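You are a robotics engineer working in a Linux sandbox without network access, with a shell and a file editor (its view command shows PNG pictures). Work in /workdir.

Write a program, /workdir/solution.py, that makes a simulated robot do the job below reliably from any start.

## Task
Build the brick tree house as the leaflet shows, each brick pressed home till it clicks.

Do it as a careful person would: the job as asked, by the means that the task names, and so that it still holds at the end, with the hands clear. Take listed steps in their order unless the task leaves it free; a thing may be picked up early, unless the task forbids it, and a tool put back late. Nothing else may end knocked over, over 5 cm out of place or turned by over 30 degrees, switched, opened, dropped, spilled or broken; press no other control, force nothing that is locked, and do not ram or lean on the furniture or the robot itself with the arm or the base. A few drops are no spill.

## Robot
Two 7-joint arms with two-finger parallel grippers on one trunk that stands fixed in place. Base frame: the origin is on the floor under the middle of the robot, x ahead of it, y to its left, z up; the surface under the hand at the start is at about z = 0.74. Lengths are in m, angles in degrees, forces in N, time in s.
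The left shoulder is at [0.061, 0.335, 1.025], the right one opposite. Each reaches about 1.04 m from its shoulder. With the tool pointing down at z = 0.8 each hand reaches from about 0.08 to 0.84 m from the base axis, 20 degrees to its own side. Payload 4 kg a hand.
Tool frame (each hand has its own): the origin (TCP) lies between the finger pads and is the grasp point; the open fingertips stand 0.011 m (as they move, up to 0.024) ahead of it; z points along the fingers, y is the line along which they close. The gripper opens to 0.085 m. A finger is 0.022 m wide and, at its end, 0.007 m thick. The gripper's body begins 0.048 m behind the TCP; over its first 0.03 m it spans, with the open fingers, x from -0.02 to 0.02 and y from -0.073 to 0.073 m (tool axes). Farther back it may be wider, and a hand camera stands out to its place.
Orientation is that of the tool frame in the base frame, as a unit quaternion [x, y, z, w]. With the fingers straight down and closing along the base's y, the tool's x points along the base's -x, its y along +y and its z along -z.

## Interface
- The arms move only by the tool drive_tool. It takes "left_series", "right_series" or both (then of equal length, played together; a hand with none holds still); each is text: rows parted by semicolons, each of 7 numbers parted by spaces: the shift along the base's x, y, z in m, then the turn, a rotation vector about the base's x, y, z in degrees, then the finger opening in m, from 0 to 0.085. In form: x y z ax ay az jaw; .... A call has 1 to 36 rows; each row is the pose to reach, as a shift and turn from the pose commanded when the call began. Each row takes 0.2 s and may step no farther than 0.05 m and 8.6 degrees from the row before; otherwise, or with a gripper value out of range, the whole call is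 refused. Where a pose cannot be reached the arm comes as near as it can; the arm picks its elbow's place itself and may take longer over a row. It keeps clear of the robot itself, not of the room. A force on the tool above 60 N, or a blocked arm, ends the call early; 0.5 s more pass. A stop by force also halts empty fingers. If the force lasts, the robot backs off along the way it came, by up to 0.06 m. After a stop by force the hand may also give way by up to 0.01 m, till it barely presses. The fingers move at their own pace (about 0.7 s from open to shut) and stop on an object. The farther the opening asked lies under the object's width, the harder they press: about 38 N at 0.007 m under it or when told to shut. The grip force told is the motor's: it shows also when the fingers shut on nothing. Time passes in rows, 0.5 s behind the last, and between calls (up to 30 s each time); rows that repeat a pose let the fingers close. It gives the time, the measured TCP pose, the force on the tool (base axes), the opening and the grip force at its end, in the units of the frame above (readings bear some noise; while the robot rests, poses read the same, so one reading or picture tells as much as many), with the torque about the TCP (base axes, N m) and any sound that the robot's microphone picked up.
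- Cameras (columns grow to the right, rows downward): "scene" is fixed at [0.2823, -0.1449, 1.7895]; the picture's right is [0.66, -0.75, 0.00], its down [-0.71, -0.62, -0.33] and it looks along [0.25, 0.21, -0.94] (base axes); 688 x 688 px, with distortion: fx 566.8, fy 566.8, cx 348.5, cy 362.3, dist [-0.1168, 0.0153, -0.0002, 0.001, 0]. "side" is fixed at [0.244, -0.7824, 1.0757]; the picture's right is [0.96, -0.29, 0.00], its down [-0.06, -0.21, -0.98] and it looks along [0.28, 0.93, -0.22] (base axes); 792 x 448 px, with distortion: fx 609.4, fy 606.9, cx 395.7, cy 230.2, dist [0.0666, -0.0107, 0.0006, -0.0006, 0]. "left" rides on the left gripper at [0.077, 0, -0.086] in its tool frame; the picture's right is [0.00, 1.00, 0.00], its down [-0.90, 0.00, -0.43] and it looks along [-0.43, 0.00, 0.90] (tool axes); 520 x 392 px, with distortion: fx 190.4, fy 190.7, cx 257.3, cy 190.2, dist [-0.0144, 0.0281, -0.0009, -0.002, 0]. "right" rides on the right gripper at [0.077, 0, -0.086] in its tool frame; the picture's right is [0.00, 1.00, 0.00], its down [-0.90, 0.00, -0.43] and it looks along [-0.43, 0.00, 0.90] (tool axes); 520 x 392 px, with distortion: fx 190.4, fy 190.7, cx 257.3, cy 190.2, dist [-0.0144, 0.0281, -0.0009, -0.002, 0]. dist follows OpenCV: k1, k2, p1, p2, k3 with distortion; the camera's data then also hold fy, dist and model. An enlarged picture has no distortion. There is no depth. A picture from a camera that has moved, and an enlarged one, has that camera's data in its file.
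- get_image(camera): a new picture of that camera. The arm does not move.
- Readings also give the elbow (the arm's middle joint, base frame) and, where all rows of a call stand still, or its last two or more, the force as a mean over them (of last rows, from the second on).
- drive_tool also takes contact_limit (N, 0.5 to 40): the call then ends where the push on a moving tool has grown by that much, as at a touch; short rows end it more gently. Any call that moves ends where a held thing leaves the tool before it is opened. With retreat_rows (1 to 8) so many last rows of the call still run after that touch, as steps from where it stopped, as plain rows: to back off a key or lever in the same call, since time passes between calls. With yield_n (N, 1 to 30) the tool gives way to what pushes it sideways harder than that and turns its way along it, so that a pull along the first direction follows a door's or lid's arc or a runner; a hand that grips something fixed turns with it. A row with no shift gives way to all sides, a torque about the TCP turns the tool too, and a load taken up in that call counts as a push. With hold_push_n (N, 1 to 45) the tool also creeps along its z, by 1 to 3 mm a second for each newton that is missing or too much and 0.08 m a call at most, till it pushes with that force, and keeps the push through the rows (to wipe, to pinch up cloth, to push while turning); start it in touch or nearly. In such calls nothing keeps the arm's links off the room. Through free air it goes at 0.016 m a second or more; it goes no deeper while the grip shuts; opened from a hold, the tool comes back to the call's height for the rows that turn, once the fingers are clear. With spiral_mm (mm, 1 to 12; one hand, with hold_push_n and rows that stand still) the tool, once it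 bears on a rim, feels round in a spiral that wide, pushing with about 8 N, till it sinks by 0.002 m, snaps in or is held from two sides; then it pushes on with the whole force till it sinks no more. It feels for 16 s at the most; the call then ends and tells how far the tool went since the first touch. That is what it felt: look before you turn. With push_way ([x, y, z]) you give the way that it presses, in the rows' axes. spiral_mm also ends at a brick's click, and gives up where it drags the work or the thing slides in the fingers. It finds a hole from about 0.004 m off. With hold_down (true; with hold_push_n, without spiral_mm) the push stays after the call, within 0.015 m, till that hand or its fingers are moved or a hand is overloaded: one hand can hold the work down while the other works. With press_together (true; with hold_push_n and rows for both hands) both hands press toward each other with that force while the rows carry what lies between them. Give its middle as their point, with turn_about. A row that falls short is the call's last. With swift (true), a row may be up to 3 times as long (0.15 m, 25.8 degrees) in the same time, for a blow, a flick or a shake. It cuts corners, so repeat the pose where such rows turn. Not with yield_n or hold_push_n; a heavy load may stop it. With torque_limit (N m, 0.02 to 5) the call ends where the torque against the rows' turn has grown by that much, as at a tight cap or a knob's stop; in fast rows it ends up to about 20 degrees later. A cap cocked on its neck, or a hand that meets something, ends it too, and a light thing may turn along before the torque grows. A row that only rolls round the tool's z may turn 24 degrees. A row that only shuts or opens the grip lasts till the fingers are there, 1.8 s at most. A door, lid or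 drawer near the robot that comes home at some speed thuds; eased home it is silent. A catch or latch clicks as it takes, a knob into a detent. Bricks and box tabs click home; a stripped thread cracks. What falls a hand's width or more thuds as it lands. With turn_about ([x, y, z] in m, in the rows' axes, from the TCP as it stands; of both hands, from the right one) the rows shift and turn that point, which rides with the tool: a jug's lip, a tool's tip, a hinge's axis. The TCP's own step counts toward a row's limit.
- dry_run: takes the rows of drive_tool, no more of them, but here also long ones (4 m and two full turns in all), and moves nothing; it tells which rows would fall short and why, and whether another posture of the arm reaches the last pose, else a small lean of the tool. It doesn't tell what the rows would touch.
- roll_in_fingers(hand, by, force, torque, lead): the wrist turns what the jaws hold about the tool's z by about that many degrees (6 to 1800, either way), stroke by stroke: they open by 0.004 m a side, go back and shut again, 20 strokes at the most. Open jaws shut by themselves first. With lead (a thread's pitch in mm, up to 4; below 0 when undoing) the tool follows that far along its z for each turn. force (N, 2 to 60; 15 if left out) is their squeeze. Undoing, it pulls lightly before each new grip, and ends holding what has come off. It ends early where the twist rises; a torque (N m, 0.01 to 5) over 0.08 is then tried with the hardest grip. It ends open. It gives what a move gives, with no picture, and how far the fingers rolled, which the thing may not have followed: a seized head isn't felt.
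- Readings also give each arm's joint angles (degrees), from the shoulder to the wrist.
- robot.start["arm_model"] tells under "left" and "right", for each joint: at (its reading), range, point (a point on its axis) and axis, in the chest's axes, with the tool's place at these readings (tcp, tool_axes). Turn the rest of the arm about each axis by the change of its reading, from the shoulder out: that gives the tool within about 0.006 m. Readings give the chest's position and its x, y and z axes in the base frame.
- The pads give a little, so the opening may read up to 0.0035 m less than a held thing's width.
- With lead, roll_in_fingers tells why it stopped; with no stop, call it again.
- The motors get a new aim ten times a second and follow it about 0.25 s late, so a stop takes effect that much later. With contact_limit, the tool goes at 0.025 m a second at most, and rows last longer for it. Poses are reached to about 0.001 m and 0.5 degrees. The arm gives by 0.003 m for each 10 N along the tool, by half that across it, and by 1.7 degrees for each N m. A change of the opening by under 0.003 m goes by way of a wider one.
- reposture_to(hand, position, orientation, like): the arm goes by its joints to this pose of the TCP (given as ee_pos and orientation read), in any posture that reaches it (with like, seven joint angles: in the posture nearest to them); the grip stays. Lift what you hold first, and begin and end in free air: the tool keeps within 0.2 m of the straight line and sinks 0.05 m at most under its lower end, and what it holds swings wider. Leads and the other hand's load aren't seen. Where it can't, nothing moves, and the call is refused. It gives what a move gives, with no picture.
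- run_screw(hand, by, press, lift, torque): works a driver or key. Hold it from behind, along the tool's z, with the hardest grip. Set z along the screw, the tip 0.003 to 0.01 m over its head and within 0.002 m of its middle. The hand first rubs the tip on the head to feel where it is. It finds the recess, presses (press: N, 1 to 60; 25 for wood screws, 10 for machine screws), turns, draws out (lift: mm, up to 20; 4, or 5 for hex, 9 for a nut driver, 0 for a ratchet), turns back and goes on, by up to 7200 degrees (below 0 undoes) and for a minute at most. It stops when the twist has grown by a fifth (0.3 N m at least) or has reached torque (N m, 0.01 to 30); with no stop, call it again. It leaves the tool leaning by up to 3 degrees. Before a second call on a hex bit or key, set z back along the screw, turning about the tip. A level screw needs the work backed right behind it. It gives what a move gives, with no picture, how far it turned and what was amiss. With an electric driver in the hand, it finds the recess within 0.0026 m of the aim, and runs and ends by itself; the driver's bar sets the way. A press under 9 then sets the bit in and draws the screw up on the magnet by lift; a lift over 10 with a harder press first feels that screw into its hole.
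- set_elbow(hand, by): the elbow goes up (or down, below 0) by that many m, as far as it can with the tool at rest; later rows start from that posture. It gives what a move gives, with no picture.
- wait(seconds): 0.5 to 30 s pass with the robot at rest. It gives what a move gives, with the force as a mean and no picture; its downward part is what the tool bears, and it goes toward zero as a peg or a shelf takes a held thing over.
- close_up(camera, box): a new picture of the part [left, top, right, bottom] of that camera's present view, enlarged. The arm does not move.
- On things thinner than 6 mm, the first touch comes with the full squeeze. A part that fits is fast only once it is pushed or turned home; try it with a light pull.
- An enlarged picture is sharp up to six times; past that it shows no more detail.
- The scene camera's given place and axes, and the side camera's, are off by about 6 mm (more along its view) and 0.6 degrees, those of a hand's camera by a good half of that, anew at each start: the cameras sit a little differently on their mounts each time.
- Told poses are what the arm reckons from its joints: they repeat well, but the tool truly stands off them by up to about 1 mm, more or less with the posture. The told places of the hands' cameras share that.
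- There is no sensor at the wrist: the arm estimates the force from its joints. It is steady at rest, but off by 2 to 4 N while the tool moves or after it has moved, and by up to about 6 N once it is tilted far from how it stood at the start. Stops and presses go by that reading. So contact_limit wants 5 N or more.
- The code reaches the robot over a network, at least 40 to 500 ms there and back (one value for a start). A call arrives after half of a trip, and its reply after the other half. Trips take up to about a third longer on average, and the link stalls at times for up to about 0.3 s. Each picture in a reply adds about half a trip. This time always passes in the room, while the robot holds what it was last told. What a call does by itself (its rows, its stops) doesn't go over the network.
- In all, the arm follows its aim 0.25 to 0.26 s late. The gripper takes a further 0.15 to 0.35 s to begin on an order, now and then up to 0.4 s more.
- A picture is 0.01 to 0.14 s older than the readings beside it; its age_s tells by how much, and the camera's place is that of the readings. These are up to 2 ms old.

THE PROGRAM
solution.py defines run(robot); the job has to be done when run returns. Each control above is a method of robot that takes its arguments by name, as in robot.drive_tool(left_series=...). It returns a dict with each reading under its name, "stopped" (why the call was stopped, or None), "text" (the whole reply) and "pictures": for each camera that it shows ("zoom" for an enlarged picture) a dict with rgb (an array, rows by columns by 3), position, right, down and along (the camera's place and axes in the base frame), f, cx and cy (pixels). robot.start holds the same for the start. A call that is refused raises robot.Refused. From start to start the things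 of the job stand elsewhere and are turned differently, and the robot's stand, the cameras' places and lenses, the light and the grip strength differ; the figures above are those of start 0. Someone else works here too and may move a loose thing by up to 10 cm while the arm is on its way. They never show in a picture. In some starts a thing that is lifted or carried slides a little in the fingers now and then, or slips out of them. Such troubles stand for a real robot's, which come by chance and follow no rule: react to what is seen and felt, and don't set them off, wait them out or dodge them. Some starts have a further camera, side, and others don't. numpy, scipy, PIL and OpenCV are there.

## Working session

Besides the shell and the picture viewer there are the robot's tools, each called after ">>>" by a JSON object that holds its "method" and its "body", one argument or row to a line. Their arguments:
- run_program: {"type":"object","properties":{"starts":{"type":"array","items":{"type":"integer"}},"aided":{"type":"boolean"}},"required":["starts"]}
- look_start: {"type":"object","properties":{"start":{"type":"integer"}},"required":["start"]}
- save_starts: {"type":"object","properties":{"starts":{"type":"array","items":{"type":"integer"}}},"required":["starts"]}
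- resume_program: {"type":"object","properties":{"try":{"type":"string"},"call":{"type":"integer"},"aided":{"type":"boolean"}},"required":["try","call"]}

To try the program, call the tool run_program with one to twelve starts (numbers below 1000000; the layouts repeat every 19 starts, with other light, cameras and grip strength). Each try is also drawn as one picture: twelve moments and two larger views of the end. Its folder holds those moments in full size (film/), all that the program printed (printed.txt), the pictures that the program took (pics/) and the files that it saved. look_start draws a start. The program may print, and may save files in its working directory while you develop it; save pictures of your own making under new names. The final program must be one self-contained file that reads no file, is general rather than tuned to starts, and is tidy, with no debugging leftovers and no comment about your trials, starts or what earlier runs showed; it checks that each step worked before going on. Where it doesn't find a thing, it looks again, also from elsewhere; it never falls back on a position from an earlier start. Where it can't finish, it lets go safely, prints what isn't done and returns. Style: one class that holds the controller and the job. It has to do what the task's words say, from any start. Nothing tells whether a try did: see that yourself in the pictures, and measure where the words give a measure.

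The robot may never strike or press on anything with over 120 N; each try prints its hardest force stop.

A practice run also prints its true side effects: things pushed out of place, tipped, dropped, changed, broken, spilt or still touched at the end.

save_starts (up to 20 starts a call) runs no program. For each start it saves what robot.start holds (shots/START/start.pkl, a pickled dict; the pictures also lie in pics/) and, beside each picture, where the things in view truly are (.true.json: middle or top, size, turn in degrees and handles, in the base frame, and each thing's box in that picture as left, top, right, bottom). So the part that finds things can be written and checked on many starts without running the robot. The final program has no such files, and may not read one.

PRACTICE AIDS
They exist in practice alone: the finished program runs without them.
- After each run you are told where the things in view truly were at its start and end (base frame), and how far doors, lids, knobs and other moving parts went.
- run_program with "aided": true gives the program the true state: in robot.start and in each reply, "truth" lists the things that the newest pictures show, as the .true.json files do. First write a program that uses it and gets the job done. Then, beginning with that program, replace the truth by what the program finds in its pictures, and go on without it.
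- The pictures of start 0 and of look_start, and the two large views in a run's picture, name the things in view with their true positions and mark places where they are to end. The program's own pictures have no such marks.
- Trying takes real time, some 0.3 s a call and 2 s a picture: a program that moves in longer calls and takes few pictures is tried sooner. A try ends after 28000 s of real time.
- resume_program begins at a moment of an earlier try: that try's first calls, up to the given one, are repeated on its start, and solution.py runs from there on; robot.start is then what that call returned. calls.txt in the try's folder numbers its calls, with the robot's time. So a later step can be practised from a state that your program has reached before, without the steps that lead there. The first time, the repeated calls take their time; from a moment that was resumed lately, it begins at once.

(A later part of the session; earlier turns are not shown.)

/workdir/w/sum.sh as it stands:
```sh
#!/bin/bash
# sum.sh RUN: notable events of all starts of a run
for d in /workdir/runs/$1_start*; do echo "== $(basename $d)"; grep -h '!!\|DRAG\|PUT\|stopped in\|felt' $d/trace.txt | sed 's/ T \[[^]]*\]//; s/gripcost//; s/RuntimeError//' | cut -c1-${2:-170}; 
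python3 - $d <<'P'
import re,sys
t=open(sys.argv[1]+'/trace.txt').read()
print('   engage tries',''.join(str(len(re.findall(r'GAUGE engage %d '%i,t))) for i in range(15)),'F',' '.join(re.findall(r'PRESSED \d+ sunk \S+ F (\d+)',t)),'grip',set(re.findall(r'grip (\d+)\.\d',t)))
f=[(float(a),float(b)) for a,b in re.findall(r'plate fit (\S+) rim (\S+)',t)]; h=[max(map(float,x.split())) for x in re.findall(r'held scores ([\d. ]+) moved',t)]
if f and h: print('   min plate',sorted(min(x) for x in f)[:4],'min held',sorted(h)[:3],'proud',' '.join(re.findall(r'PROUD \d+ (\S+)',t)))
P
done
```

```bash
cd /workdir/w; ./sum.sh 034 200
```

```text
== 034_start109982
  103 c60   DRAG base plate@[536 154 755] tilt1 yaw58 m0.60 [50.3 -4.2 -0. ]
  114 c64      drive drag left to [522.4 155.5 770.3] err [-0.2  0.9 15.4] 0.2deg F [1.0, 3.0, 1.7] w 0.0 J  stopped in row 11 (left hand): the force on the tool changed by as much as was asked; the c
  525 c377  DRAG green 2x6@[820 178 761] tilt0 yaw76 m0.74 [-53.6  45.    0. ]
  724 c513  !! END joints 15
   engage tries 112131113111111 F 19 13 18 21 23 23 18 12 18 14 18 13 15 29 21 46 45 45 grip {'22', '12', '18', '19', '13'}
   min plate [0.37, 0.37, 0.37, 0.48] min held [0.7, 0.71, 0.71] proud -0.08 0.68 0.23 0.65 0.05 0.02 0.10 0.46 1.11 0.21 -0.64 -0.37 0.59 0.75 -2.11
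== 034_start125265
  112 c57   DRAG base plate@[713  66 755] tilt1 yaw14 m0.60 [-133.7  -99.1   -0. ]
  130 c63      drive drag left to [723.6  74.7 770.3] err [-0.3  0.4 15.7] 0.2deg F [-1.6, -0.3, 5.0] w 0.0 J  stopped in row 11 (left hand): the force on the tool changed by as much as was asked; the
  295 c168  !! drive ('the orange 2x8 is not between the fingers')
  309 c176  TAKE orange 2x8@[ 751 -145  754] tilt0 yaw15 m0.86 right lean 7  0.8 cost 1.7 open 0.048 PUT orange 2x8@[ 652 -314  754] tilt0 yaw20 m0.60
  362 c207    PRESSED 4 sunk True F 19 grip 21.1 !! NO CLICK
  367 c212    !! TAMP 4
  771 c460    PRESSED 13 sunk True F 20 grip 18.5 !! NO CLICK
  776 c465    !! TAMP 13
  798 c479    PRESSED 13 sunk False F 44 grip 15.7 !! NO CLICK
  802 c483    !! TAMP 13
  827 c498    PRESSED 13 sunk False F 49 grip 18.0 !! NO CLICK
  995 c606     drive press right to [617.  -26.6 883.8] err [ 7.2  4.6 41.3] 3.3deg F [0.0, 0.5, 2.0] w 0.0 J [24, 53, -12, 47, 10, 81, -19] stopped in row 3 (right hand): the arm was blocked; the com
  997 c608  !! END joints 15
   engage tries 111111121111421 F 13 11 11 13 19 34 21 15 17 14 15 15 10 18 20 44 49 23 13 50 45 42 grip {'17', '16', '21', '15', '18'}
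   min plate [0.42, 0.42, 0.42, 0.48] min held [0.67, 0.7, 0.7] proud -0.06 0.10 0.37 0.04 2.53 -0.06 0.13 -0.24 0.21 0.29 0.36 -0.02 -0.91 -0.51 3.94 3.91 3.99 0.42 0.41
== 034_start156379
  106 c64   TAKE red 2x2@[561  45 761] tilt0 yaw0 m0.83 left lean 0  0.0 cost 0.8 open 0.048 PUT red 2x2@[573 338 761] tilt0 yaw40 m0.60
  128 c77   TAKE light green 2x4@[595 -19 761] tilt0 yaw93 m0.76 left lean 0  0.0 cost 0.7 open 0.048 PUT light green 2x4@[652 399 761] tilt0 yaw140 m0.60
  148 c90   TAKE green 2x2@[597 131 761] tilt0 yaw63 m0.80 left lean 0  0.0 cost 0.5 open 0.048 PUT green 2x2@[616 179 761] tilt0 yaw60 m0.60
  161 c100  DRAG base plate@[457  51 751] tilt7 yaw80 m0.60 [ 96.8 -33.    0. ]
  167 c104     drive drag left to [487.8  63.3 770.6] err [ 1.1  0.1 15.1] 0.4deg F [0.8, 0.5, 4.3] w 0.0 J  stopped in row 11 (left hand): the force on the tool changed by as much as was asked; the c
  695 c524  !! END joints 15
   engage tries 211111111111111 F 16 22 17 13 20 27 16 17 12 11 21 11 17 24 12 47 46 49 grip {'21', '12', '19', '17', '18'}
   min plate [0.17, 0.33, 0.35, 0.46] min held [0.72, 0.73, 0.74] proud -0.02 -0.12 0.25 -0.48 0.72 -0.40 -0.33 0.33 0.94 -0.43 -0.65 0.30 -0.93 -0.54 -0.79
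== 034_start255045
  192 c129  !! drive ('the brown 2x2 is not between the fingers')
  192 c129    FREE brown 2x2 0.0223 [536.3 172.1 837.3] stopped in row 11 (left hand): the held thing left the tool; the commanded pose is now the measured one None
  260 c179    !! HEARD pop ['press'] 3
  260 c179    PRESSED 3 sunk True F 26 grip 35.1 !! NO CLICK
  264 c184    !! TAMP 3
  353 c251  TAKE brown 2x2@[474 340 757] tilt21 yaw38 m0.83 right lean 17  0.0 cost 1.5 open 0.048 PUT brown 2x2@[541  29 761] tilt0 yaw-20 m0.60
  482 c340  TAKE brown 2x2@[ 753 -178  761] tilt0 yaw60 m0.81 right lean 8  0.0 cost 0.8 open 0.048 PUT brown 2x2@[581 -51 761] tilt0 yaw20 m0.60
  584 c412  TAKE blue slope@[ 723 -277  761] tilt0 yaw-50 m0.83 right lean 7  0.0 cost 1.3 open 0.048 PUT blue slope@[540 -91 761] tilt0 yaw20 m0.60
  799 c573     drive press left to [677.1 168.4 884.1] err [ 9.7 -1.6 41.3] 2.8deg F [-0.8, 0.8, 2.8] w 0.0 J  stopped in row 3 (left hand): the arm was blocked (hand on something outside); the comman
  802 c575  !! END joints 15
   engage tries 111111111121121 F 22 15 18 26 8 26 25 14 14 10 15 12 11 14 28 18 45 49 42 grip {'42', '34', '35', '36'}
   min plate [0.36, 0.37, 0.38, 0.56] min held [0.63, 0.64, 0.67] proud -0.05 -0.06 -0.33 -0.10 -0.02 -0.04 -0.39 -0.12 0.22 -0.06 0.15 -0.38 -0.90 -0.41 0.27 -0.55
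== 034_start264063
  103 c60   DRAG base plate@[540 251 755] tilt0 yaw4 m0.60 [48.5 -3.4 -0. ]
  115 c64      drive drag left to [527.5 250.5 769.8] err [-0.  -0.1 15.3] 0.4deg F [1.2, 1.0, 1.6] w 0.0 J  stopped in row 11 (left hand): the force on the tool changed by as much as was asked; the c
  259 c175  TAKE orange 2x8@[ 617 -265  754] tilt0 yaw83 m0.86 right lean 0  0.0 cost 0.8 open 0.048 PUT orange 2x8@[ 563 -132  754] tilt0 yaw60 m0.60
  426 c304  TAKE red 2x2@[766 -64 761] tilt0 yaw6 m0.82 right lean 15  0.0 cost 1.2 open 0.048 PUT red 2x2@[583 -52 761] tilt0 yaw40 m0.60
  484 c344  TAKE brown 2x2@[ 705 -243  761] tilt0 yaw73 m0.82 right lean 0  0.0 cost 0.7 open 0.048 PUT brown 2x2@[543 -92 761] tilt0 yaw100 m0.60
  573 c408  TAKE blue slope@[ 684 -160  761] tilt0 yaw161 m0.85 right lean 0  0.0 cost 0.7 open 0.048 PUT blue slope@[583 -52 761] tilt0 yaw-140 m0.60
  776 c565  !! END joints 15
   engage tries 132121421111121 F 18 10 13 9 21 24 20 18 17 13 18 11 20 25 14 47 45 45 grip {'16', '17', '20', '18'}
   min plate [0.36, 0.37, 0.38, 0.51] min held [0.67, 0.68, 0.68] proud -0.17 0.20 1.49 0.04 -0.14 -0.10 -0.26 -0.24 0.41 -0.21 -0.58 -0.29 0.04 0.24 1.10
== 034_start311851
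  145 c66   TAKE red 2x4@[671 152 761] tilt0 yaw113 m0.85 left lean 0  0.0 cost 0.7 open 0.048 PUT red 2x4@[613 324 761] tilt0 yaw160 m0.60
  164 c76   DRAG base plate@[514 204 755] tilt0 yaw146 m0.60 [63.5 -0.3 -0. ]
  170 c80      drive drag left to [501.1 206.  769.6] err [-0.9 -0.6 15.7] 0.2deg F [-0.4, 1.5, 2.2] w 0.0 J  stopped in row 11 (left hand): the force on the tool changed by as much as was asked; the 
  353 c195    PRESSED 4 sunk True F 20 grip 20.2 !! NO CLICK
  358 c200    !! TAMP 4
  540 c319  !! drive ('the brown 2x2 is not between the fingers')
  554 c327  TAKE brown 2x2@[797 673 761] tilt0 yaw10 m0.79 left lean 22  0.0 cost 5.2 open 0.048 PUT brown 2x2@[673 504 761] tilt0 yaw-40 m0.60
  721 c431  TAKE light green 2x4@[797 -90 761] tilt0 yaw89 m0.77 right lean 15  1.0 cost 2.4 open 0.080 PUT light green 2x4@[613   4 761] tilt0 yaw120 m0.60
  792 c472  TAKE green 2x2@[ 690 -185  761] tilt0 yaw16 m0.80 right lean 8  0.0 cost 0.9 open 0.048 PUT green 2x2@[573 -56 761] tilt0 yaw0 m0.60
  927 c554  !! END joints 15
   engage tries 111111311111112 F 11 14 17 12 20 36 24 13 10 11 12 10 13 18 20 12 48 46 45 grip {'17', '20', '23', '13', '19', '18'}
   min plate [0.43, 0.43, 0.43, 0.64] min held [0.72, 0.74, 0.74] proud 0.20 -0.04 0.59 0.52 2.38 0.09 0.26 -0.57 0.57 1.30 -0.28 0.06 1.17 -0.24 -0.09 -0.46
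== 034_start364655
  277 c157  TAKE orange 2x8@[764   3 754] tilt0 yaw108 m0.67 left lean 23  0.4 cost 2.5 open 0.048 PUT orange 2x8@[687 410 754] tilt0 yaw140 m0.60
  349 c200  TAKE red 2x4@[ 685 -146  761] tilt0 yaw105 m0.81 right lean 0  0.0 cost 0.8 open 0.048 PUT red 2x4@[571  49 761] tilt0 yaw80 m0.60
  530 c310  TAKE brown 2x2@[ 650 -225  761] tilt0 yaw24 m0.78 right lean 0  0.0 cost 0.6 open 0.048 PUT brown 2x2@[571  49 761] tilt0 yaw20 m0.60
  597 c350  TAKE blue slope@[829 113 761] tilt0 yaw93 m0.84 left lean 15  1.2 cost 3.0 open 0.048 PUT blue slope@[631  30 761] tilt0 yaw60 m0.60
  660 c387  TAKE blue slope@[478 497 757] tilt23 yaw-36 m0.72 left lean 13  0.0 cost 1.7 open 0.048 PUT blue slope@[547 509 761] tilt0 yaw0 m0.60
  695 c407  !! drive ('the blue slope is not between the fingers')
  695 c407    FREE blue slope 0.0224 [668.9 226.7 900.1] stopped in row 15 (left hand): the held thing left the tool; the commanded pose is now the measured one thud
  785 c463  TAKE light green 2x4@[ 757 -258  761] tilt0 yaw58 m0.75 right lean 8  0.0 cost 0.8 open 0.048 PUT light green 2x4@[551  49 761] tilt0 yaw60 m0.60
  920 c544     drive press left to [682.4 153.5 845.7] err [ 9.3 -3.9 41.9] 2.1deg F [-1.4, -0.6, 2.6] w 0.0 J  stopped in row 3 (left hand): the arm was blocked; the commanded pose is now the measure
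  971 c579  !! END joints 15
   engage tries 121121111211121 F 11 17 15 11 24 24 15 11 11 12 19 17 15 27 9 44 44 47 grip {'20', '21', '25'}
   min plate [0.39, 0.43, 0.43, 0.64] min held [0.62, 0.62, 0.63] proud 0.46 0.10 0.02 2.10 0.55 -0.11 -0.87 0.72 1.63 -0.47 -0.13 0.56 0.07 -0.02 -0.95
== 034_start413337
  139 c79   TAKE yellow 2x2@[580  79 761] tilt0 yaw75 m0.79 left lean 0  0.0 cost 0.6 open 0.048 PUT yellow 2x2@[639 350 761] tilt0 yaw80 m0.60
  155 c89   DRAG base plate@[723  97 754] tilt0 yaw162 m0.60 [-94.1  52.6  -0. ]
  161 c93      drive drag left to [741.5  95.1 770.9] err [-0.9  0.5 16.4] 0.3deg F [-1.2, 1.1, -0.5] w 0.0 J  stopped in row 12 (left hand): the force on the tool changed by as much as was asked; the
  473 c350  TAKE blue slope@[ 581 -229  761] tilt0 yaw61 m0.78 right lean 0  0.0 cost 0.6 open 0.048 PUT blue slope@[579 -30 761] tilt0 yaw40 m0.60
  528 c387  TAKE blue slope@[640 225 761] tilt0 yaw-20 m0.81 left lean 0  1.0 cost 2.1 open 0.048 PUT blue slope@[639 290 761] tilt0 yaw100 m0.60
  743 c554  !! END joints 15
   engage tries 211112221111411 F 11 14 11 12 22 30 12 11 22 13 10 26 16 29 16 45 47 46 grip {'22', '25', '27', '26', '24'}
   min plate [0.41, 0.41, 0.42, 0.54] min held [0.63, 0.64, 0.67] proud 0.60 0.62 1.11 1.24 0.42 0.65 -0.50 0.95 1.04 -0.54 0.56 1.71 0.48 0.14 -1.15
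== 034_start517705
  126 c65   TAKE light green 2x4@[610  99 761] tilt0 yaw84 m0.77 right lean 7  0.0 cost 0.9 open 0.048 PUT light green 2x4@[ 701 -252  761] tilt0 yaw40 m0.60
  162 c86   TAKE brown 2x2@[675  14 761] tilt0 yaw35 m0.82 left lean 0  0.0 cost 0.7 open 0.048 PUT brown 2x2@[681 228 761] tilt0 yaw40 m0.60
  179 c96   DRAG base plate@[844  24 753] tilt6 yaw43 m0.60 [-242.2    4.4    0. ]
  187 c100     drive drag left to [817.8  29.9 773.7] err [ 0.4 -0.5 10. ] 0.2deg F [-0.8, 1.9, 2.7] w 0.0 J  stopped in row 14 (left hand): the force on the tool changed by as much as was asked; the 
  637 c408  TAKE green 2x6@[797 574 761] tilt0 yaw82 m0.79 left lean 30  0.0 cost 3.5 open 0.048 PUT green 2x6@[681 528 761] tilt0 yaw100 m0.60
  860 c558  !! END joints 15
   engage tries 111111131121421 F 11 10 9 15 20 26 14 11 14 12 11 28 13 24 16 49 49 46 grip {'36', '38', '35', '39'}
   min plate [0.31, 0.33, 0.33, 0.54] min held [0.62, 0.64, 0.64] proud 0.88 1.13 1.80 1.19 -0.00 0.41 0.62 0.25 0.93 0.45 -0.49 -0.22 0.37 -0.54 1.64
== 034_start749859
  113 c63   TAKE brown 2x2@[560 224 761] tilt0 yaw32 m0.78 left lean 0  0.0 cost 0.6 open 0.048 PUT brown 2x2@[614 365 761] tilt0 yaw40 m0.60
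  128 c73   DRAG base plate@[724 252 754] tilt0 yaw8 m0.60 [-69.3 -25.9  -0. ]
  134 c77      drive drag left to [736.2 253.4 769.4] err [-0.1  0.6 17.2] 0.4deg F [-1.2, 1.2, 1.9] w 0.0 J  stopped in row 11 (left hand): the force on the tool changed by as much as was asked; the 
  185 c117  !! drive ('the brown 2x2 is not between the fingers')
  185 c117    FREE brown 2x2 0.0223 [705.6 232.4 808. ] stopped in row 6 (left hand): the force on the tool changed by as much as was asked; the commanded pose now lies on the row's line, as far along
  237 c146  !! find_plate ('the base plate is not in sight')
  246 c150     drive set_down left to [697.7 346.2 783. ] err [-0.  -0.1 10.3] 0.4deg F [-0.6, 1.1, 1.4] w 0.0316 J  stopped in row 7 (left hand): the force on the tool changed by as much as was asked
  266 c164     !! GAUGE none
  516 c360  TAKE brown 2x2@[455 305 755] tilt23 yaw56 m0.77 left lean 1  0.0 cost 1.4 open 0.048 PUT brown 2x2@[614 385 761] tilt0 yaw100 m0.60
  700 c500  TAKE green 2x2@[784 -76 761] tilt0 yaw26 m0.76 right lean 15  0.0 cost 1.1 open 0.048 PUT green 2x2@[597 -15 761] tilt0 yaw40 m0.60
  811 c585  !! END joints 15
   engage tries 111211311111131 F 12 10 16 15 26 24 14 13 20 14 16 16 21 22 13 47 46 46 grip {'26', '25', '21', '27', '24', '22'}
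   min plate [0.01, 0.07, 0.09, 0.11] min held [0.67, 0.69, 0.7] proud -0.51 -0.16 0.95 0.19 0.66 -0.21 -0.22 -0.11 1.10 0.13 -0.47 -0.84 0.03 0.75 -1.43
== 034_start813522
  113 c60   DRAG base plate@[707 233 754] tilt0 yaw6 m0.60 [-54.    2.1  -0. ]
  126 c64      drive drag left to [719.3 234.2 769.5] err [ 1.4 -0.1 15.1] 0.2deg F [0.9, -1.3, -0.2] w 0.0 J  stopped in row 12 (left hand): the force on the tool changed by as much as was asked; the
  277 c174  TAKE orange 2x8@[ 623 -259  754] tilt0 yaw14 m0.81 right lean 8  0.2 cost 1.3 open 0.048 PUT orange 2x8@[586 -43 754] tilt0 yaw20 m0.60
  329 c206    PRESSED 4 sunk True F 22 grip 21.4 !! NO CLICK
  334 c211    !! TAMP 4
  566 c373  TAKE blue slope@[458 101 755] tilt21 yaw89 m0.75 right lean 21  0.0 cost 1.2 open 0.048 PUT blue slope@[527  -2 761] tilt0 yaw80 m0.60
  702 c461  TAKE green 2x2@[ 778 -130  761] tilt0 yaw40 m0.82 right lean 7  0.0 cost 1.0 open 0.048 PUT green 2x2@[586 -43 761] tilt0 yaw40 m0.60
  828 c546  !! END joints 15
   engage tries 213111111111111 F 11 9 12 20 22 26 25 13 9 10 15 27 10 8 25 10 48 45 45 grip {'22', '16', '21', '20', '24', '25'}
   min plate [0.3, 0.31, 0.31, 0.37] min held [0.63, 0.63, 0.65] proud -0.50 -0.33 0.81 0.07 1.00 0.26 0.40 0.16 0.07 0.58 0.21 -0.21 -0.01 0.62 0.97 1.27
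== 034_start872138
  354 c266    !! HEARD pop ['press'] 8
  354 c266    PRESSED 8 sunk True F 10 grip 32.3 !! NO CLICK
  634 c479  !! END joints 15
   engage tries 211111111112111 F 10 10 15 12 21 24 10 13 10 15 15 24 13 23 14 50 45 44 grip {'32', '30', '33', '31', '29'}
   min plate [0.45, 0.47, 0.47, 0.64] min held [0.63, 0.64, 0.67] proud 0.82 -0.27 0.14 0.12 0.11 0.13 -0.57 0.37 0.80 -0.59 -0.30 0.86 -0.36 0.47 -0.45
```

```bash
cd /workdir/runs; awk '$1>=128 && $1<=300' 034_start749859/trace.txt | cut -c1-250
```

```text
  128 c73   DRAG base plate@[724 252 754] tilt0 yaw8 m0.60 [-69.3 -25.9  -0. ]
  131 c75      drive drag left to [736.2 253.4 810.4] err [-0.1 -0.1 -0.7] 0.4deg F [-0.5, -0.4, 0.8] T [0.02, -0.09, 0.1] w 0.0 J   []
  132 c76      drive drag left to [736.2 253.4 810.4] err [-0.  -0.1 -0.2] 0.4deg F [-0.8, -1.0, 0.9] T [0.08, -0.07, 0.08] w 0.0 J   []
  134 c77      drive drag left to [736.2 253.4 769.4] err [-0.1  0.6 17.2] 0.4deg F [-1.2, 1.2, 1.9] T [-0.02, -0.07, 0.14] w 0.0 J  stopped in row 11 (left hand): the force on the tool changed by as much as was asked; the commanded pose now l []
  138 c78      drive drag left to [666.8 228.1 786.6] err [ 3.3  0.  -0.2] 0.8deg F [3.6, 1.1, 8.8] T [0.09, 0.04, 0.08] w 0.0 J   []
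  139 c79      drive drag left to [670.1 228.1 826.4] err [-3.5 -0.5 -6.9] 0.7deg F [0.0, 1.2, -1.3] T [-0.12, -0.07, 0.02] w 0.0 J   []
  140 c80      drive drag left to [670.1 228.1 826.4] err [ 0.5 -0.1  0. ] 0.2deg F [0.9, -0.1, 0.0] T [-0.06, -0.02, 0.02] w 0.0 J   []
  142 c83     pic 16 find_plate left [658. 226. 754.] 0.3
  142 c83      plate fit 0.69 rim 0.79 n 96 moved [-1.9 -0.7  1. ] [-0.3  0.3  0. ]
  142 c83      plate fit 0.69 rim 0.79 n 96 moved [-0.   0.9  4.1] [-0.1  0.3  0.4]
  142 c83      plate fit 0.69 rim 0.79 n 96 moved [-0.   0.9  4.1] [-0.1  0.3  0.4]
  142 c83      plate fit 0.69 rim 0.79 n 96 moved [1.4 0.9 4.1] [-0.1  0.3 -2.2]
  142 c83      plate fit 0.69 rim 0.79 n 96 moved [1.4 0.9 4.1] [-0.1  0.3 -2.2]
  142 c83      plate fit 0.69 rim 0.79 n 96 moved [1.4 0.9 4.1] [-0.1  0.3  3. ]
  142 c83      plate fit 0.69 rim 0.79 n 96 moved [1.4 0.9 4.1] [-0.1  0.3  3. ]
  142 c83   plate base plate@[656 226 755] tilt0 yaw8 m0.60
  148 c86     pic 17 inspect left [658. 561. 761.] 0.13
  148 c86      fresh: brown 2x2@[652 561 761] tilt0 yaw88 m0.82 | missing 0
  148 c86   TAKE brown 2x2@[652 561 761] tilt0 yaw88 m0.82 left lean 0 gripcost 0.0 cost 0.1 open 0.048 SEAT 0
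  158 c94     pic 18 align left [619. 220. 784.] 0.12
  158 c94      held scores 0.75 0.75 0.74 0.74 0.54 0.74 moved(tool axes) [ 0.2 -0.1 -0.3] [ 0.3 -0.2 -0.1]
  158 c94      plate fit 0.87 rim 0.93 n 40 moved [0.  0.1 0.4] [ 0.  -0.3  0. ]
  158 c94      GAUGE align 0 off(tool xy) 0.55 0.41 beside 0.76 above 30.44 30.70 turn [ 0.5 -0.4  0.2]
  161 c95      drive engage left to [610.2 219.7 795.9] err [ 0.2  0.2 -0.8] 0.3deg F [1.2, 0.5, 1.2] T [-0.08, 0.1, 0.12] w 0.0316 J   []
  163 c96      drive engage left to [607.5 219.6 789.1] err [ 1.  -0.7  2.3] 0.4deg F [0.7, 0.7, 4.5] T [-0.15, -0.09, 0.05] w 0.0316 J   []
  163 c97     pic 19 engage left [619. 220. 756.] 0.12
  163 c97      held scores 0.70 0.70 0.69 0.70 0.51 0.69 moved(tool axes) [ 0.4  0.3 -1. ] [-0.2 -0.8 -0.1]
  163 c97      plate fit 0.89 rim 0.96 n 40 moved [ 0.4 -0.2  0.2] [ 0.  -0.   0.1]
  163 c97      GAUGE engage 0 off(tool xy) -0.08 -0.04 beside 0.11 above 3.68 3.90 turn [-0.1 -0.7 -0.1]
  163 c97     press seat [608.2 219.5 787.6]
  164 c98      drive press left to [606.7 219.8 784.8] err [ 1.7 -0.7  6.2] 0.6deg F [-0.9, 0.7, 10.0] T [-0.1, -0.13, 0.05] w 0.0316 J   []
  166 c99      drive press left to [605.8 220.  780.8] err [ 2.5 -0.8  7.1] 0.8deg F [0.1, 2.0, 11.8] T [-0.08, 0.03, -0.03] w 0.0316 J   ['heard: click']
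  166 c100     drive press left to [608.2 219.5 785.9] err [ 0.2 -0.4  2. ] 0.6deg F [-0.1, 1.2, 5.0] T [-0.03, -0.06, 0.0] w 0.0316 J   []
  166 c100    PRESSED 0 sunk True F 12 grip 25.6 clicked
  170 c105    pic 20 proud left [609. 219. 768.] 0.15
  170 c105     plate fit 0.86 rim 0.92 n 79 moved [ 0. -0. -0.] [0.  0.1 0. ]
  170 c105    PROUD 0 -0.51 scores ['0.67', '0.65'] clicks 1 real 294 cpu 38
  173 c108    pic 21 inspect left [550. 306. 761.] 0.13
  173 c108     fresh: brown 2x2@[547 307 761] tilt0 yaw47 m0.83 | missing 0
  173 c108  TAKE brown 2x2@[547 307 761] tilt0 yaw47 m0.83 left lean 0 gripcost 0.0 cost 0.2 open 0.048 SEAT 1
  183 c116    pic 22 align left [714. 234. 784.] 0.12
  183 c116     held scores 0.80 0.80 0.79 0.80 0.46 0.79 moved(tool axes) [ 1.   0.3 -1.8] [ 0.4 -0.3 -0.3]
  183 c116     plate fit 0.66 rim 0.63 n 52 moved [-0.  -0.6  0.2] [ 0.  -0.1 -0. ]
  183 c116     GAUGE align 1 off(tool xy) 1.37 -0.52 beside 1.50 above 31.23 31.42 turn [ 0.5 -0.2 -0.1]
  185 c117  !! drive RuntimeError('the brown 2x2 is not between the fingers')
  185 c117    FREE brown 2x2 0.0223 [705.6 232.4 808. ] stopped in row 6 (left hand): the force on the tool changed by as much as was asked; the commanded pose now lies on the row's line, as far along as the tool got None
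  191 c122    pic 23 take_stock left [706. 232. 751.] 0.32
  191 c122     fresh: brown 2x2@[613 366 761] tilt0 yaw40 m0.76; brown 2x2@[704 232 771] tilt0 yaw8 m0.65 | missing 0
  197 c125    pic 24 inspect left [704. 232. 771.] 0.13
  197 c125     fresh: brown 2x2@[704 232 771] tilt0 yaw8 m0.71 | missing 0
  197 c125  TAKE brown 2x2@[704 232 771] tilt0 yaw8 m0.71 left lean 7 gripcost 0.2 cost 1.8 open 0.048 SEAT 1
  207 c133    pic 25 align left [696. 231. 785.] 0.12
  207 c133     held scores 0.75 0.75 0.75 0.75 0.54 0.44 moved(tool axes) [-0.1 -0.5  0.1] [-0.1  1.7 -0.1]
  207 c133     plate fit 0.45 rim 0.59 n 8 moved [  4.4 -11.8  -0.6] [-0.   0.   0.3]
  207 c133     GAUGE align 1 off(tool xy) 3.09 11.87 beside 12.24 above 30.29 30.87 turn [-0.4  1.7 -0. ]
  210 c136    pic 26 find_plate left [661. 213. 755.] 0.3
  210 c136     plate fit 0.07 rim 0.07 n -93 moved [0.2 2.9 2. ] [ 0.1 -1.5 -0.3]
  210 c136     plate fit 0.30 rim 0.39 n -25 moved [-12.4  16.3  -3.9] [ 1.6 -8.9 -1.6]
  210 c136     plate fit 0.31 rim 0.40 n -20 moved [-9.4 11.3 -5. ] [ 5.9 -7.  -1.1]
  210 c136     plate fit 0.30 rim 0.39 n -22 moved [-0.  -3.6 -3.7] [ 3.8 -5.7  1.4]
  210 c136     plate fit 0.31 rim 0.40 n -19 moved [-0.2 -3.6 -2.9] [ 4.4 -5.1  1.5]
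  210 c136     plate fit 0.29 rim 0.37 n -28 moved [  3.3 -13.7  -1. ] [ 4.9 -6.3 -3.8]
  210 c136     plate fit 0.27 rim 0.35 n -36 moved [  6.9 -19.9  -3. ] [ 2.6 -5.7 -3.9]
  218 c139    pic 27 find_plate left [731. 230. 751.] 0.42
  218 c139     plate fit 0.09 rim 0.10 n -101 moved [0.4 6.5 0.8] [-1.1 -1.1  0.4]
  218 c139     plate fit 0.33 rim 0.44 n -9 moved [-1.5 -5.3  2.2] [2.2 0.3 0.7]
  218 c139     plate fit 0.25 rim 0.32 n -48 moved [ 4.8 -1.7  1. ] [2.1 2.1 0.8]
  218 c139     plate fit 0.32 rim 0.43 n -16 moved [ 4.5 -1.7  0. ] [ 1.9  1.7 -1.8]
  218 c139     plate fit 0.25 rim 0.31 n -48 moved [ 4.5 -1.6 -1.5] [ 1.4  3.2 -1.8]
  218 c139     plate fit 0.30 rim 0.40 n -27 moved [19.8  5.5 -2.1] [2.3 1.4 3.4]
  218 c139     plate fit 0.33 rim 0.43 n -13 moved [-0.6 -6.5  2.6] [2.3 1.5 3.4]
  226 c142    pic 28 find_plate left [754. 346. 751.] 0.3
  226 c142     plate fit 0.01 rim 0.01 n -47 moved [ 0.3 -1.4  0.4] [ 0.  -0.5 -1. ]
  226 c142     plate fit 0.31 rim 0.40 n -17 moved [-2.8  6.4 -2.2] [  8.  -13.7   0.2]
  226 c142     plate fit 0.25 rim 0.32 n -45 moved [ 4.4  0.2 -0.5] [ 1.5 -4.5 -0.3]
  226 c142     plate fit 0.33 rim 0.42 n -11 moved [ 1.8  0.  -3.6] [  2.9 -18.5  -3.7]
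  226 c142     plate fit 0.33 rim 0.43 n -10 moved [-2.1  6.8 -3.7] [ 10.8 -14.1  -2. ]
  226 c142     plate fit 0.21 rim 0.26 n -66 moved [-1.8 -1.4  4. ] [ 1.4 -1.4  0.7]
  226 c142     plate fit 0.21 rim 0.26 n -62 moved [-1.5 -1.6  3.4] [ 1.4 -1.5  0.7]
  237 c146    pic 29 find_plate left [827. 358. 751.] 0.42
  237 c146     plate fit 0.20 rim 0.24 n -23 moved [-10.6  -6.1   0.6] [ 1.7  2.4 -3.2]
  237 c146     plate fit 0.31 rim 0.41 n -20 moved [ 2.3  5.2 -0.4] [-0.9 -0.4  0.6]
  237 c146     plate fit 0.26 rim 0.33 n -38 moved [ 7.3 -4.1  0.5] [-2.2 -0.4  0.6]
  237 c146     plate fit 0.28 rim 0.36 n -33 moved [ 2.9  3.  -0.6] [-0.8 -0.1 -2. ]
  237 c146     plate fit 0.31 rim 0.41 n -19 moved [-1.6 11.5 -0.5] [-0.2  0.2 -2. ]
  237 c146     plate fit 0.19 rim 0.23 n -81 moved [0.4 3.8 3.6] [0.  0.3 0.3]
  237 c146     plate fit 0.17 rim 0.19 n -71 moved [ 1.8  0.4 -1.9] [1.5 2.8 0.1]
  237 c146  !! find_plate RuntimeError('the base plate is not in sight')
  237 c146    FREE brown 2x2 0.0316 [ 739.8  339.  1054.9] None None
  246 c150     drive set_down left to [697.7 346.2 783. ] err [-0.  -0.1 10.3] 0.4deg F [-0.6, 1.1, 1.4] T [-0.21, -0.23, 0.27] w 0.0316 J  stopped in row 7 (left hand): the force on the tool changed by as much as was asked; the commanded pose now li
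  251 c155    pic 30 inspect left [694. 346. 761.] 0.13
  251 c155     fresh: brown 2x2@[695 345 772] tilt0 yaw100 m0.73 | missing 0
  251 c155  TAKE brown 2x2@[695 345 772] tilt0 yaw100 m0.73 left lean 8 gripcost 0.0 cost 1.1 open 0.048 SEAT 1
  266 c164    pic 31 align left [700. 219. 782.] 0.12
  266 c164     held scores 0.32 0.86 0.86 0.54 0.41 0.86 moved(tool axes) [-0.3 -0.8  6.1] [-0.2 -2.  -0.2]
  266 c164     plate fit 0.18 rim 0.20 n -12 moved [ 2.5 23.5  2.7] [ 0.  -0.1  4.3]
  266 c164     !! GAUGE none
  268 c167    pic 32 find_plate left [661. 213. 755.] 0.3
  268 c167     plate fit 0.11 rim 0.12 n -86 moved [0.6 6.8 0.3] [-2.6 -0.3  0.4]
  268 c167     plate fit 0.61 rim 0.69 n 95 moved [-0.9 -2.6  4.8] [0.3 0.  0.4]
  268 c167     plate fit 0.54 rim 0.59 n 62 moved [-1.3 -2.6  2.7] [3.  1.6 0.2]
  268 c167     plate fit 0.61 rim 0.69 n 95 moved [-0.2 -3.9  4.8] [ 0.3  0.1 -2.2]
  268 c167     plate fit 0.51 rim 0.56 n 59 moved [-0.2 -3.9  4.9] [-0.  -0.1 -2.2]
  268 c167     plate fit 0.61 rim 0.69 n 95 moved [-0.4 -0.6  4.8] [0.3 0.  3. ]
  268 c167     plate fit 0.54 rim 0.59 n 62 moved [-0.7 -0.5  2.8] [3.  1.5 2.8]
  268 c167  plate base plate@[664 272 755] tilt0 yaw40 m0.60
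  278 c171    pic 33 align left [708. 308. 788.] 0.12
  278 c171     held scores 0.78 0.78 0.77 0.79 0.49 0.78 moved(tool axes) [ 1.   0.7 -1.3] [ 0.5 -0.   0.1]
  278 c171     plate fit 0.79 rim 0.81 n 86 moved [1.8 0.1 0.8] [-0.3  0.1  0. ]
  278 c171     GAUGE align 1 off(tool xy) -0.80 -1.36 beside 1.61 above 29.88 30.27 turn [ 1.   0.4 -0.1]
  281 c172     drive engage left to [707.  304.7 802.1] err [-0.3  0.2  0. ] 0.3deg F [-0.6, 0.4, 0.8] T [0.04, -0.2, 0.16] w 0.0316 J   []
  283 c173     drive engage left to [704.8 303.5 795.3] err [-0.3  0.2  1.7] 0.3deg F [-0.9, 1.2, 3.6] T [-0.15, -0.09, 0.21] w 0.0316 J   []
  283 c174    pic 34 engage left [710. 308. 761.] 0.12
  283 c174     held scores 0.71 0.71 0.70 0.71 0.40 0.70 moved(tool axes) [-0.2  0.4  0.5] [-0.   0.3  0. ]
  283 c174     plate fit 0.80 rim 0.83 n 76 moved [ 0.  -0.5 -0.1] [-0.1  0.   0. ]
  283 c174     GAUGE engage 1 off(tool xy) -0.09 -0.02 beside 0.15 above 3.10 3.22 turn [-0.   0.4  0.2]
  283 c174    press seat [705.5 303.5 793.7]
  285 c175     drive press left to [704.  303.5 790.9] err [0.4 0.2 5.8] 0.3deg F [-1.7, 1.7, 8.3] T [-0.2, -0.1, 0.17] w 0.0316 J   []
  286 c176     drive press left to [703.1 303.6 786.9] err [ 1.1 -0.1  6.8] 0.6deg F [-1.5, 1.9, 9.5] T [-0.3, -0.19, 0.29] w 0.0316 J   ['heard: click']
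  287 c177     drive press left to [705.5 303.5 791.7] err [-0.7  0.   2. ] 0.3deg F [-2.2, 1.6, 2.9] T [-0.21, -0.29, 0.3] w 0.0316 J   []
  287 c177    PRESSED 1 sunk True F 10 grip 25.4 clicked
  291 c182    pic 35 proud left [703. 302. 768.] 0.15
  291 c182     plate fit 0.81 rim 0.83 n 146 moved [ 0.6 -0.   0.1] [ 0.  -0.1 -0. ]
  291 c182    PROUD 1 -0.16 scores ['0.75', '0.75'] clicks 2 real 510 cpu 70
  295 c185    pic 36 inspect left [613. 366. 761.] 0.13
  295 c185     fresh: brown 2x2@[614 366 761] tilt0 yaw40 m0.79 | missing 0
  295 c185  TAKE brown 2x2@[614 366 761] tilt0 yaw40 m0.79 left lean 0 gripcost 0.0 cost 0.3 open 0.048 SEAT 2
```

```bash
cd /workdir/runs; awk '$1>=725 && $1<=870' 034_start125265/trace.txt | grep -v "held scores\|pic " | cut -c1-200;  awk '$1>=350 && $1<=362' 034_start872138/trace.txt | cut -c1-200
```

```text
  725 c432     drive press left to [624.7 -21.8 867.5] err [-0.6  0.1  2.1] 0.1deg F [-1.2, 0.2, 4.2] T [-0.14, -0.18, 0.15] w 0.0315 J   []
  725 c432    PRESSED 12 sunk True F 18 grip 18.1 clicked
  731 c437     plate fit 0.69 rim 0.75 n 154 moved [0.4 0.2 0.8] [ 0.   0.4 -0.6]
  731 c437    PROUD 12 -0.51 scores ['0.70', '0.70'] clicks 13 real 1095 cpu 75
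  741 c442     fresh: light green 2x4@[ 728 -200  761] tilt0 yaw28 m0.82 | missing 0
  741 c442  TAKE light green 2x4@[ 728 -200  761] tilt0 yaw28 m0.82 right lean 0 gripcost 0.0 cost 0.1 open 0.048 SEAT 13
  754 c450     plate fit 0.61 rim 0.66 n 78 moved [-0.9 -0.6 -1. ] [-0.1 -0.2  0.1]
  754 c450     GAUGE align 13 off(tool xy) 1.32 0.10 beside 1.90 above 30.62 31.28 turn [ 0.  -0.8  0.2]
  757 c451     drive engage right to [625.  -21.  898.5] err [ 0.6 -0.1  0.2] 0.3deg F [0.8, 1.5, 0.6] T [-0.36, 0.34, 0.11] w 0.0315 J   []
  759 c452     drive engage right to [622.5 -21.8 891.7] err [1.2 0.8 3.6] 0.3deg F [0.7, 0.0, 4.5] T [-0.27, 0.23, 0.05] w 0.0315 J   []
  759 c453     plate fit 0.64 rim 0.70 n 79 moved [ 0.1  0.2 -0.3] [-0.2 -0.  -0. ]
  759 c453     GAUGE engage 13 off(tool xy) -0.15 0.28 beside 0.36 above 4.53 4.68 turn [ 0.1 -0.1  0.2]
  759 c453    press seat [623.1 -21.5 891.1]
  762 c454     drive press right to [621.7 -22.2 888.3] err [1.6 1.3 6.8] 0.4deg F [2.1, 0.3, 7.5] T [-0.1, 0.28, 0.05] w 0.0315 J   []
  763 c455     drive press right to [621.  -22.7 884.3] err [2.4 1.7 9.8] 0.9deg F [1.9, 0.6, 11.4] T [-0.21, 0.18, 0.06] w 0.0315 J   []
  765 c456     drive press right to [620.2 -23.1 880.3] err [ 3.3  2.2 13.6] 1.3deg F [2.5, 0.1, 15.9] T [-0.08, 0.08, 0.05] w 0.0315 J   []
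  766 c457     drive press right to [619.4 -23.5 876.3] err [ 4.1  2.5 15. ] 1.4deg F [2.6, 1.5, 17.0] T [-0.12, -0.03, 0.14] w 0.0315 J   []
  768 c458     drive press right to [618.7 -23.9 872.3] err [ 4.4  2.9 17.3] 1.7deg F [2.8, 1.5, 20.1] T [-0.12, 0.01, 0.12] w 0.0315 J   []
  769 c459     drive press right to [617.9 -24.4 868.3] err [ 4.1  3.3 16.8] 1.3deg F [3.4, 3.1, 16.5] T [-0.24, 0.01, 0.12] w 0.0313 J   []
  771 c460     drive press right to [623.1 -21.5 883.1] err [0.5 0.5 0.1] 0.5deg F [0.8, 1.3, 0.7] T [-0.22, 0.09, 0.11] w 0.0315 J   []
  771 c460    PRESSED 13 sunk True F 20 grip 18.5 !! NO CLICK
  776 c465     plate fit 0.73 rim 0.76 n 200 moved [-0.7 -0.1  1.7] [-0.2  1.4  0. ]
  776 c465    PROUD 13 3.94 scores ['0.52', '0.84'] clicks 13 real 1156 cpu 78
  776 c465    !! TAMP 13
  779 c466     drive tamp right to [634.9 -18.4 945.5] err [0.5 0.7 0.8] 0.2deg F [0.2, 1.1, 0.8] T [-0.24, 0.12, 0.1] w 0.0 J   []
  781 c468     drive tamp right to [626.2 -20.6 927.7] err [0.6 0.5 0.4] 0.3deg F [0.1, 1.5, -0.7] T [-0.29, 0.22, 0.07] w 0.0 J   []
  783 c469     drive tamp right to [625.8 -20.8 909.9] err [0.4 0.2 0.6] 0.2deg F [-0.8, 3.0, 0.5] T [-0.54, 0.2, 0.13] w 0.0 J   []
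  783 c469    press seat [626.2 -20.6 907.7]
  784 c470     drive press right to [624.8 -21.4 904.9] err [1.4 1.3 5.3] 0.5deg F [-0.7, 3.4, 6.6] T [-0.47, 0.1, 0.09] w 0.0 J   []
  786 c471     drive press right to [624.1 -21.8 900.9] err [2.  1.7 9.3] 0.9deg F [0.7, 4.0, 10.4] T [-0.38, -0.06, 0.07] w 0.0 J   []
  787 c472     drive press right to [623.3 -22.2 896.9] err [ 2.9  2.1 13.2] 1.2deg F [0.8, 4.3, 14.6] T [-0.34, 0.03, 0.07] w 0.0 J   []
  789 c473     drive press right to [622.5 -22.7 892.9] err [ 3.6  2.8 17.2] 1.4deg F [1.0, 3.2, 19.0] T [-0.29, 0.11, 0.01] w 0.0 J   []
  790 c474     drive press right to [621.8 -23.1 888.9] err [ 4.3  3.1 21.1] 1.7deg F [1.6, 3.8, 23.7] T [-0.32, 0.01, -0.05] w 0.0 J   []
  792 c475     drive press right to [621.  -23.5 884.9] err [ 5.   3.4 25.1] 2.0deg F [1.4, 4.1, 28.7] T [-0.34, -0.08, -0.06] w 0.0 J   []
  794 c476     drive press right to [620.2 -23.9 880.9] err [ 5.9  3.9 29. ] 2.2deg F [1.0, 4.4, 33.8] T [-0.39, -0.11, -0.22] w 0.0 J   []
  795 c477     drive press right to [619.5 -24.4 876.9] err [ 6.4  4.4 33. ] 2.5deg F [1.2, 3.5, 38.9] T [-0.48, -0.12, -0.21] w 0.0 J   []
  797 c478     drive press right to [618.7 -24.8 872.9] err [ 7.3  4.8 36.9] 2.6deg F [1.3, 4.0, 44.1] T [-0.48, -0.07, -0.23] w 0.0 J   []
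  798 c479     drive press right to [626.2 -20.6 907.8] err [-0.2  0.4  2.4] 0.4deg F [-0.1, 2.0, 4.7] T [-0.31, 0.22, 0.16] w 0.0 J   []
  798 c479    PRESSED 13 sunk False F 44 grip 15.7 !! NO CLICK
  800 c480     drive tamp right to [626.2 -20.6 942.8] err [0.1 1.2 0.7] 0.4deg F [0.9, 2.2, 0.5] T [-0.44, 0.3, -0.23] w 0.0 J   []
  802 c483     plate fit 0.74 rim 0.77 n 209 moved [-0.3  0.1 -0.2] [-0.   0.1  0. ]
  802 c483    PROUD 13 3.91 scores ['0.49', '0.83'] clicks 13 real 1194 cpu 78
  802 c483    !! TAMP 13
  806 c484     drive tamp right to [637.2 -18.  946. ] err [0.3 1.1 0.6] 0.2deg F [1.4, 1.8, 0.5] T [-0.28, 0.47, 0.03] w 0.0 J   []
  808 c486     drive tamp right to [626.  -20.5 927.5] err [0.4 0.8 0.8] 0.2deg F [0.5, 1.7, -0.6] T [-0.39, 0.03, -0.05] w 0.0 J   []
  810 c487     drive tamp right to [625.7 -20.8 909.7] err [0.6 0.8 0.5] 0.2deg F [1.0, 1.4, 0.0] T [-0.28, 0.1, 0.08] w 0.0 J   []
  810 c487    press seat [626.  -20.5 907.5]
  811 c488     drive press right to [624.7 -21.3 904.7] err [0.9 1.6 5.5] 0.4deg F [1.5, 1.4, 6.2] T [-0.12, 0.15, 0.22] w 0.0 J   []
  813 c489     drive press right to [623.9 -21.7 900.7] err [1.5 1.9 9.4] 1.0deg F [3.0, 1.7, 11.9] T [-0.26, 0.27, 0.15] w 0.0 J   []
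  814 c490     drive press right to [623.2 -22.1 896.7] err [ 2.4  2.5 13.4] 1.2deg F [4.0, 2.0, 16.0] T [-0.09, 0.33, 0.1] w 0.0 J   []
  816 c491     drive press right to [622.4 -22.6 892.7] err [ 3.1  3.  17.3] 1.5deg F [2.8, 0.8, 21.2] T [0.01, 0.41, 0.15] w 0.0 J   []
  817 c492     drive press right to [621.6 -23.  888.7] err [ 4.   3.4 21.3] 1.6deg F [3.6, 1.4, 25.6] T [-0.16, 0.16, 0.21] w 0.0 J   []
  819 c493     drive press right to [620.8 -23.4 884.7] err [ 4.7  3.7 25.2] 1.9deg F [3.5, 1.5, 30.5] T [-0.02, 0.19, 0.12] w 0.0 J   []
  820 c494     drive press right to [620.1 -23.9 880.7] err [ 5.2  4.1 29.2] 2.5deg F [4.8, 1.4, 34.2] T [0.07, 0.34, 0.16] w 0.0 J   []
  822 c495     drive press right to [619.3 -24.3 876.7] err [ 6.2  4.7 33.1] 2.5deg F [3.7, 0.8, 38.7] T [0.08, 0.13, 0.08] w 0.0 J   []
  823 c496     drive press right to [618.5 -24.7 872.7] err [ 6.9  5.1 37.1] 2.8deg F [4.5, 0.5, 43.7] T [0.12, 0.15, 0.08] w 0.0 J   []
  825 c497     drive press right to [617.8 -25.1 868.7] err [ 7.5  5.3 41. ] 3.2deg F [3.9, 0.8, 48.9] T [0.1, 0.18, -0.07] w 0.0 J [15, 58, -40, 48, 34, 83, -30]  []
  827 c498     drive press right to [626.  -20.5 907.7] err [-0.5  0.6  2.5] 0.3deg F [0.8, -0.2, 3.3] T [-0.07, 0.16, -0.03] w 0.0 J   []
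  827 c498    PRESSED 13 sunk False F 49 grip 18.0 !! NO CLICK
  829 c499     drive tamp right to [626.  -20.5 942.7] err [-0.2  1.2  0.4] 0.3deg F [1.8, 0.7, -1.0] T [-0.13, 0.32, -0.23] w 0.0 J   []
  830 c502     plate fit 0.73 rim 0.76 n 207 moved [-0.5 -0.4 -0.1] [-0.  0. -0.]
  830 c502    PROUD 13 3.99 scores ['0.48', '0.81'] clicks 13 real 1232 cpu 79
  830 c502    FREE None 0.076 [636.9 -16.2 946. ] None None
  844 c509     fresh: light green 2x4@[623 -22 875] tilt0 yaw13 m0.79 | missing 0
  844 c509  TAKE light green 2x4@[623 -22 875] tilt0 yaw13 m0.79 left lean 0 gripcost 0.0 cost 0.8 open 0.048 SEAT 13
  854 c517     plate fit 0.63 rim 0.69 n 85 moved [ 0.9  0.5 -0.5] [ 0.2 -0.9 -0. ]
  854 c517     GAUGE align 13 off(tool xy) 1.08 -0.20 beside 1.34 above 29.68 29.95 turn [-0.7  0.1  0.4]
  857 c518     drive engage left to [626.7 -21.2 898.7] err [-0.7 -0.1 -0.3] 0.2deg F [-0.3, 0.4, 1.5] T [-0.03, 0.09, -0.03] w 0.0315 J   []
  860 c519     drive engage left to [624.2 -21.4 891.9] err [-0.1 -0.6  2.5] 0.4deg F [-0.3, -0.2, 6.0] T [0.09, -0.01, 0.05] w 0.0315 J   []
  860 c520     plate fit 0.69 rim 0.72 n 91 moved [ 0.3 -0.2 -0. ] [ 0.1 -0.1  0. ]
  860 c520     GAUGE engage 13 off(tool xy) -0.08 -0.09 beside 0.11 above 3.71 3.86 turn [-0.4  0.   0. ]
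  860 c520    press seat [624.8 -21.7 890.6]
  862 c521     drive press left to [623.5 -20.9 887.8] err [ 0.6 -1.1  6.4] 0.4deg F [-0.2, -0.7, 10.5] T [0.15, 0.02, 0.07] w 0.0315 J   []
  864 c522     drive press left to [622.7 -20.4 883.8] err [ 1.4 -1.6 10.3] 0.5deg F [-1.7, -0.2, 14.6] T [0.2, -0.06, 0.09] w 0.0315 J   []
  866 c523     drive press left to [622.  -19.9 879.8] err [ 1.9 -2.1 14. ] 0.9deg F [-0.7, -1.6, 18.2] T [0.23, 0.05, 0.04] w 0.0315 J   []
  867 c524     drive press left to [621.2 -19.5 875.8] err [ 2.7 -2.6 15.2] 1.1deg F [0.4, -1.0, 18.7] T [0.03, -0.15, 0.09] w 0.0315 J   []
  868 c525     drive press left to [620.5 -19.  871.8] err [ 3.4 -2.9 18. ] 1.5deg F [-0.7, -0.3, 22.6] T [0.06, -0.24, 0.07] w 0.0315 J   []
  870 c526     drive press left to [619.8 -18.5 867.8] err [ 4.  -3.6 19.2] 1.8deg F [1.1, -1.2, 23.3] T [-0.03, -0.13, 0.02] w 0.0315 J   ['heard: click']
  350 c262     drive engage left to [591.3   3.1 858.5] err [-0.2 -0.9  1.4] 0.5deg F [-0.4, -2.2, 4.8] T [0.22, -0.16, 0.11] w 0.0316 J   []
  350 c263    pic 50 engage left [590.  -8. 825.] 0.12
  350 c263     held scores 0.70 0.58 0.68 0.56 0.43 0.50 moved(tool axes) [ 0.2  0.4 -0.4] [ 0.1 -1.2 -0.2]
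  350 c263     plate fit 0.79 rim 0.83 n 178 moved [-1.1 -0.9 -0.1] [ 0.   0.  -0.2]
  350 c263     GAUGE engage 8 off(tool xy) -0.71 -0.12 beside 0.72 above 2.90 3.30 turn [-0.2 -1.3  0. ]
  350 c263    press seat [591.8   2.8 856.6]
  352 c264     drive press left to [590.5   3.6 853.8] err [ 0.6 -1.4  5.8] 0.4deg F [-0.5, -0.8, 10.3] T [0.19, 0.06, 0.15] w 0.0316 J   []
  353 c265     drive press left to [589.8   4.1 849.8] err [ 1.  -1.8  7.1] 0.3deg F [-0.1, -1.4, 9.6] T [0.03, -0.07, -0.03] w 0.0316 J   ['heard: click']
  354 c266    !! HEARD pop ['press'] 8
  354 c266     drive press left to [591.8   2.8 854.9] err [-0.7 -0.6  1.9] 0.4deg F [-3.8, -0.6, 3.9] T [-0.05, -0.34, -0.02] w 0.0316 J   ['heard: pop']
  354 c266    PRESSED 8 sunk True F 10 grip 32.3 !! NO CLICK
  355 c267     drive release left to [591.8   2.8 854.9] err [-0.7 -0.7 -0.2] 0.2deg F [-2.0, -1.2, -1.2] T [0.15, -0.31, 0.05] w 0.0456 J   ['heard: click']
  358 c271    pic 51 proud left [591.   2. 832.] 0.15
  358 c271     plate fit 0.78 rim 0.82 n 254 moved [ 0.4 -0.1 -0.1] [0. 0. 0.]
  358 c271    PROUD 8 0.80 scores ['0.77', '0.76'] clicks 9 real 632 cpu 50
  362 c274    pic 52 inspect left [826. 340. 761.] 0.13
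  362 c274     fresh: brown 2x2@[826 339 761] tilt0 yaw69 m0.79 | missing 0
  362 c274  TAKE brown 2x2@[826 339 761] tilt0 yaw69 m0.79 left lean 15 gripcost 0.2 cost 1.8 open 0.048 SEAT 9
```

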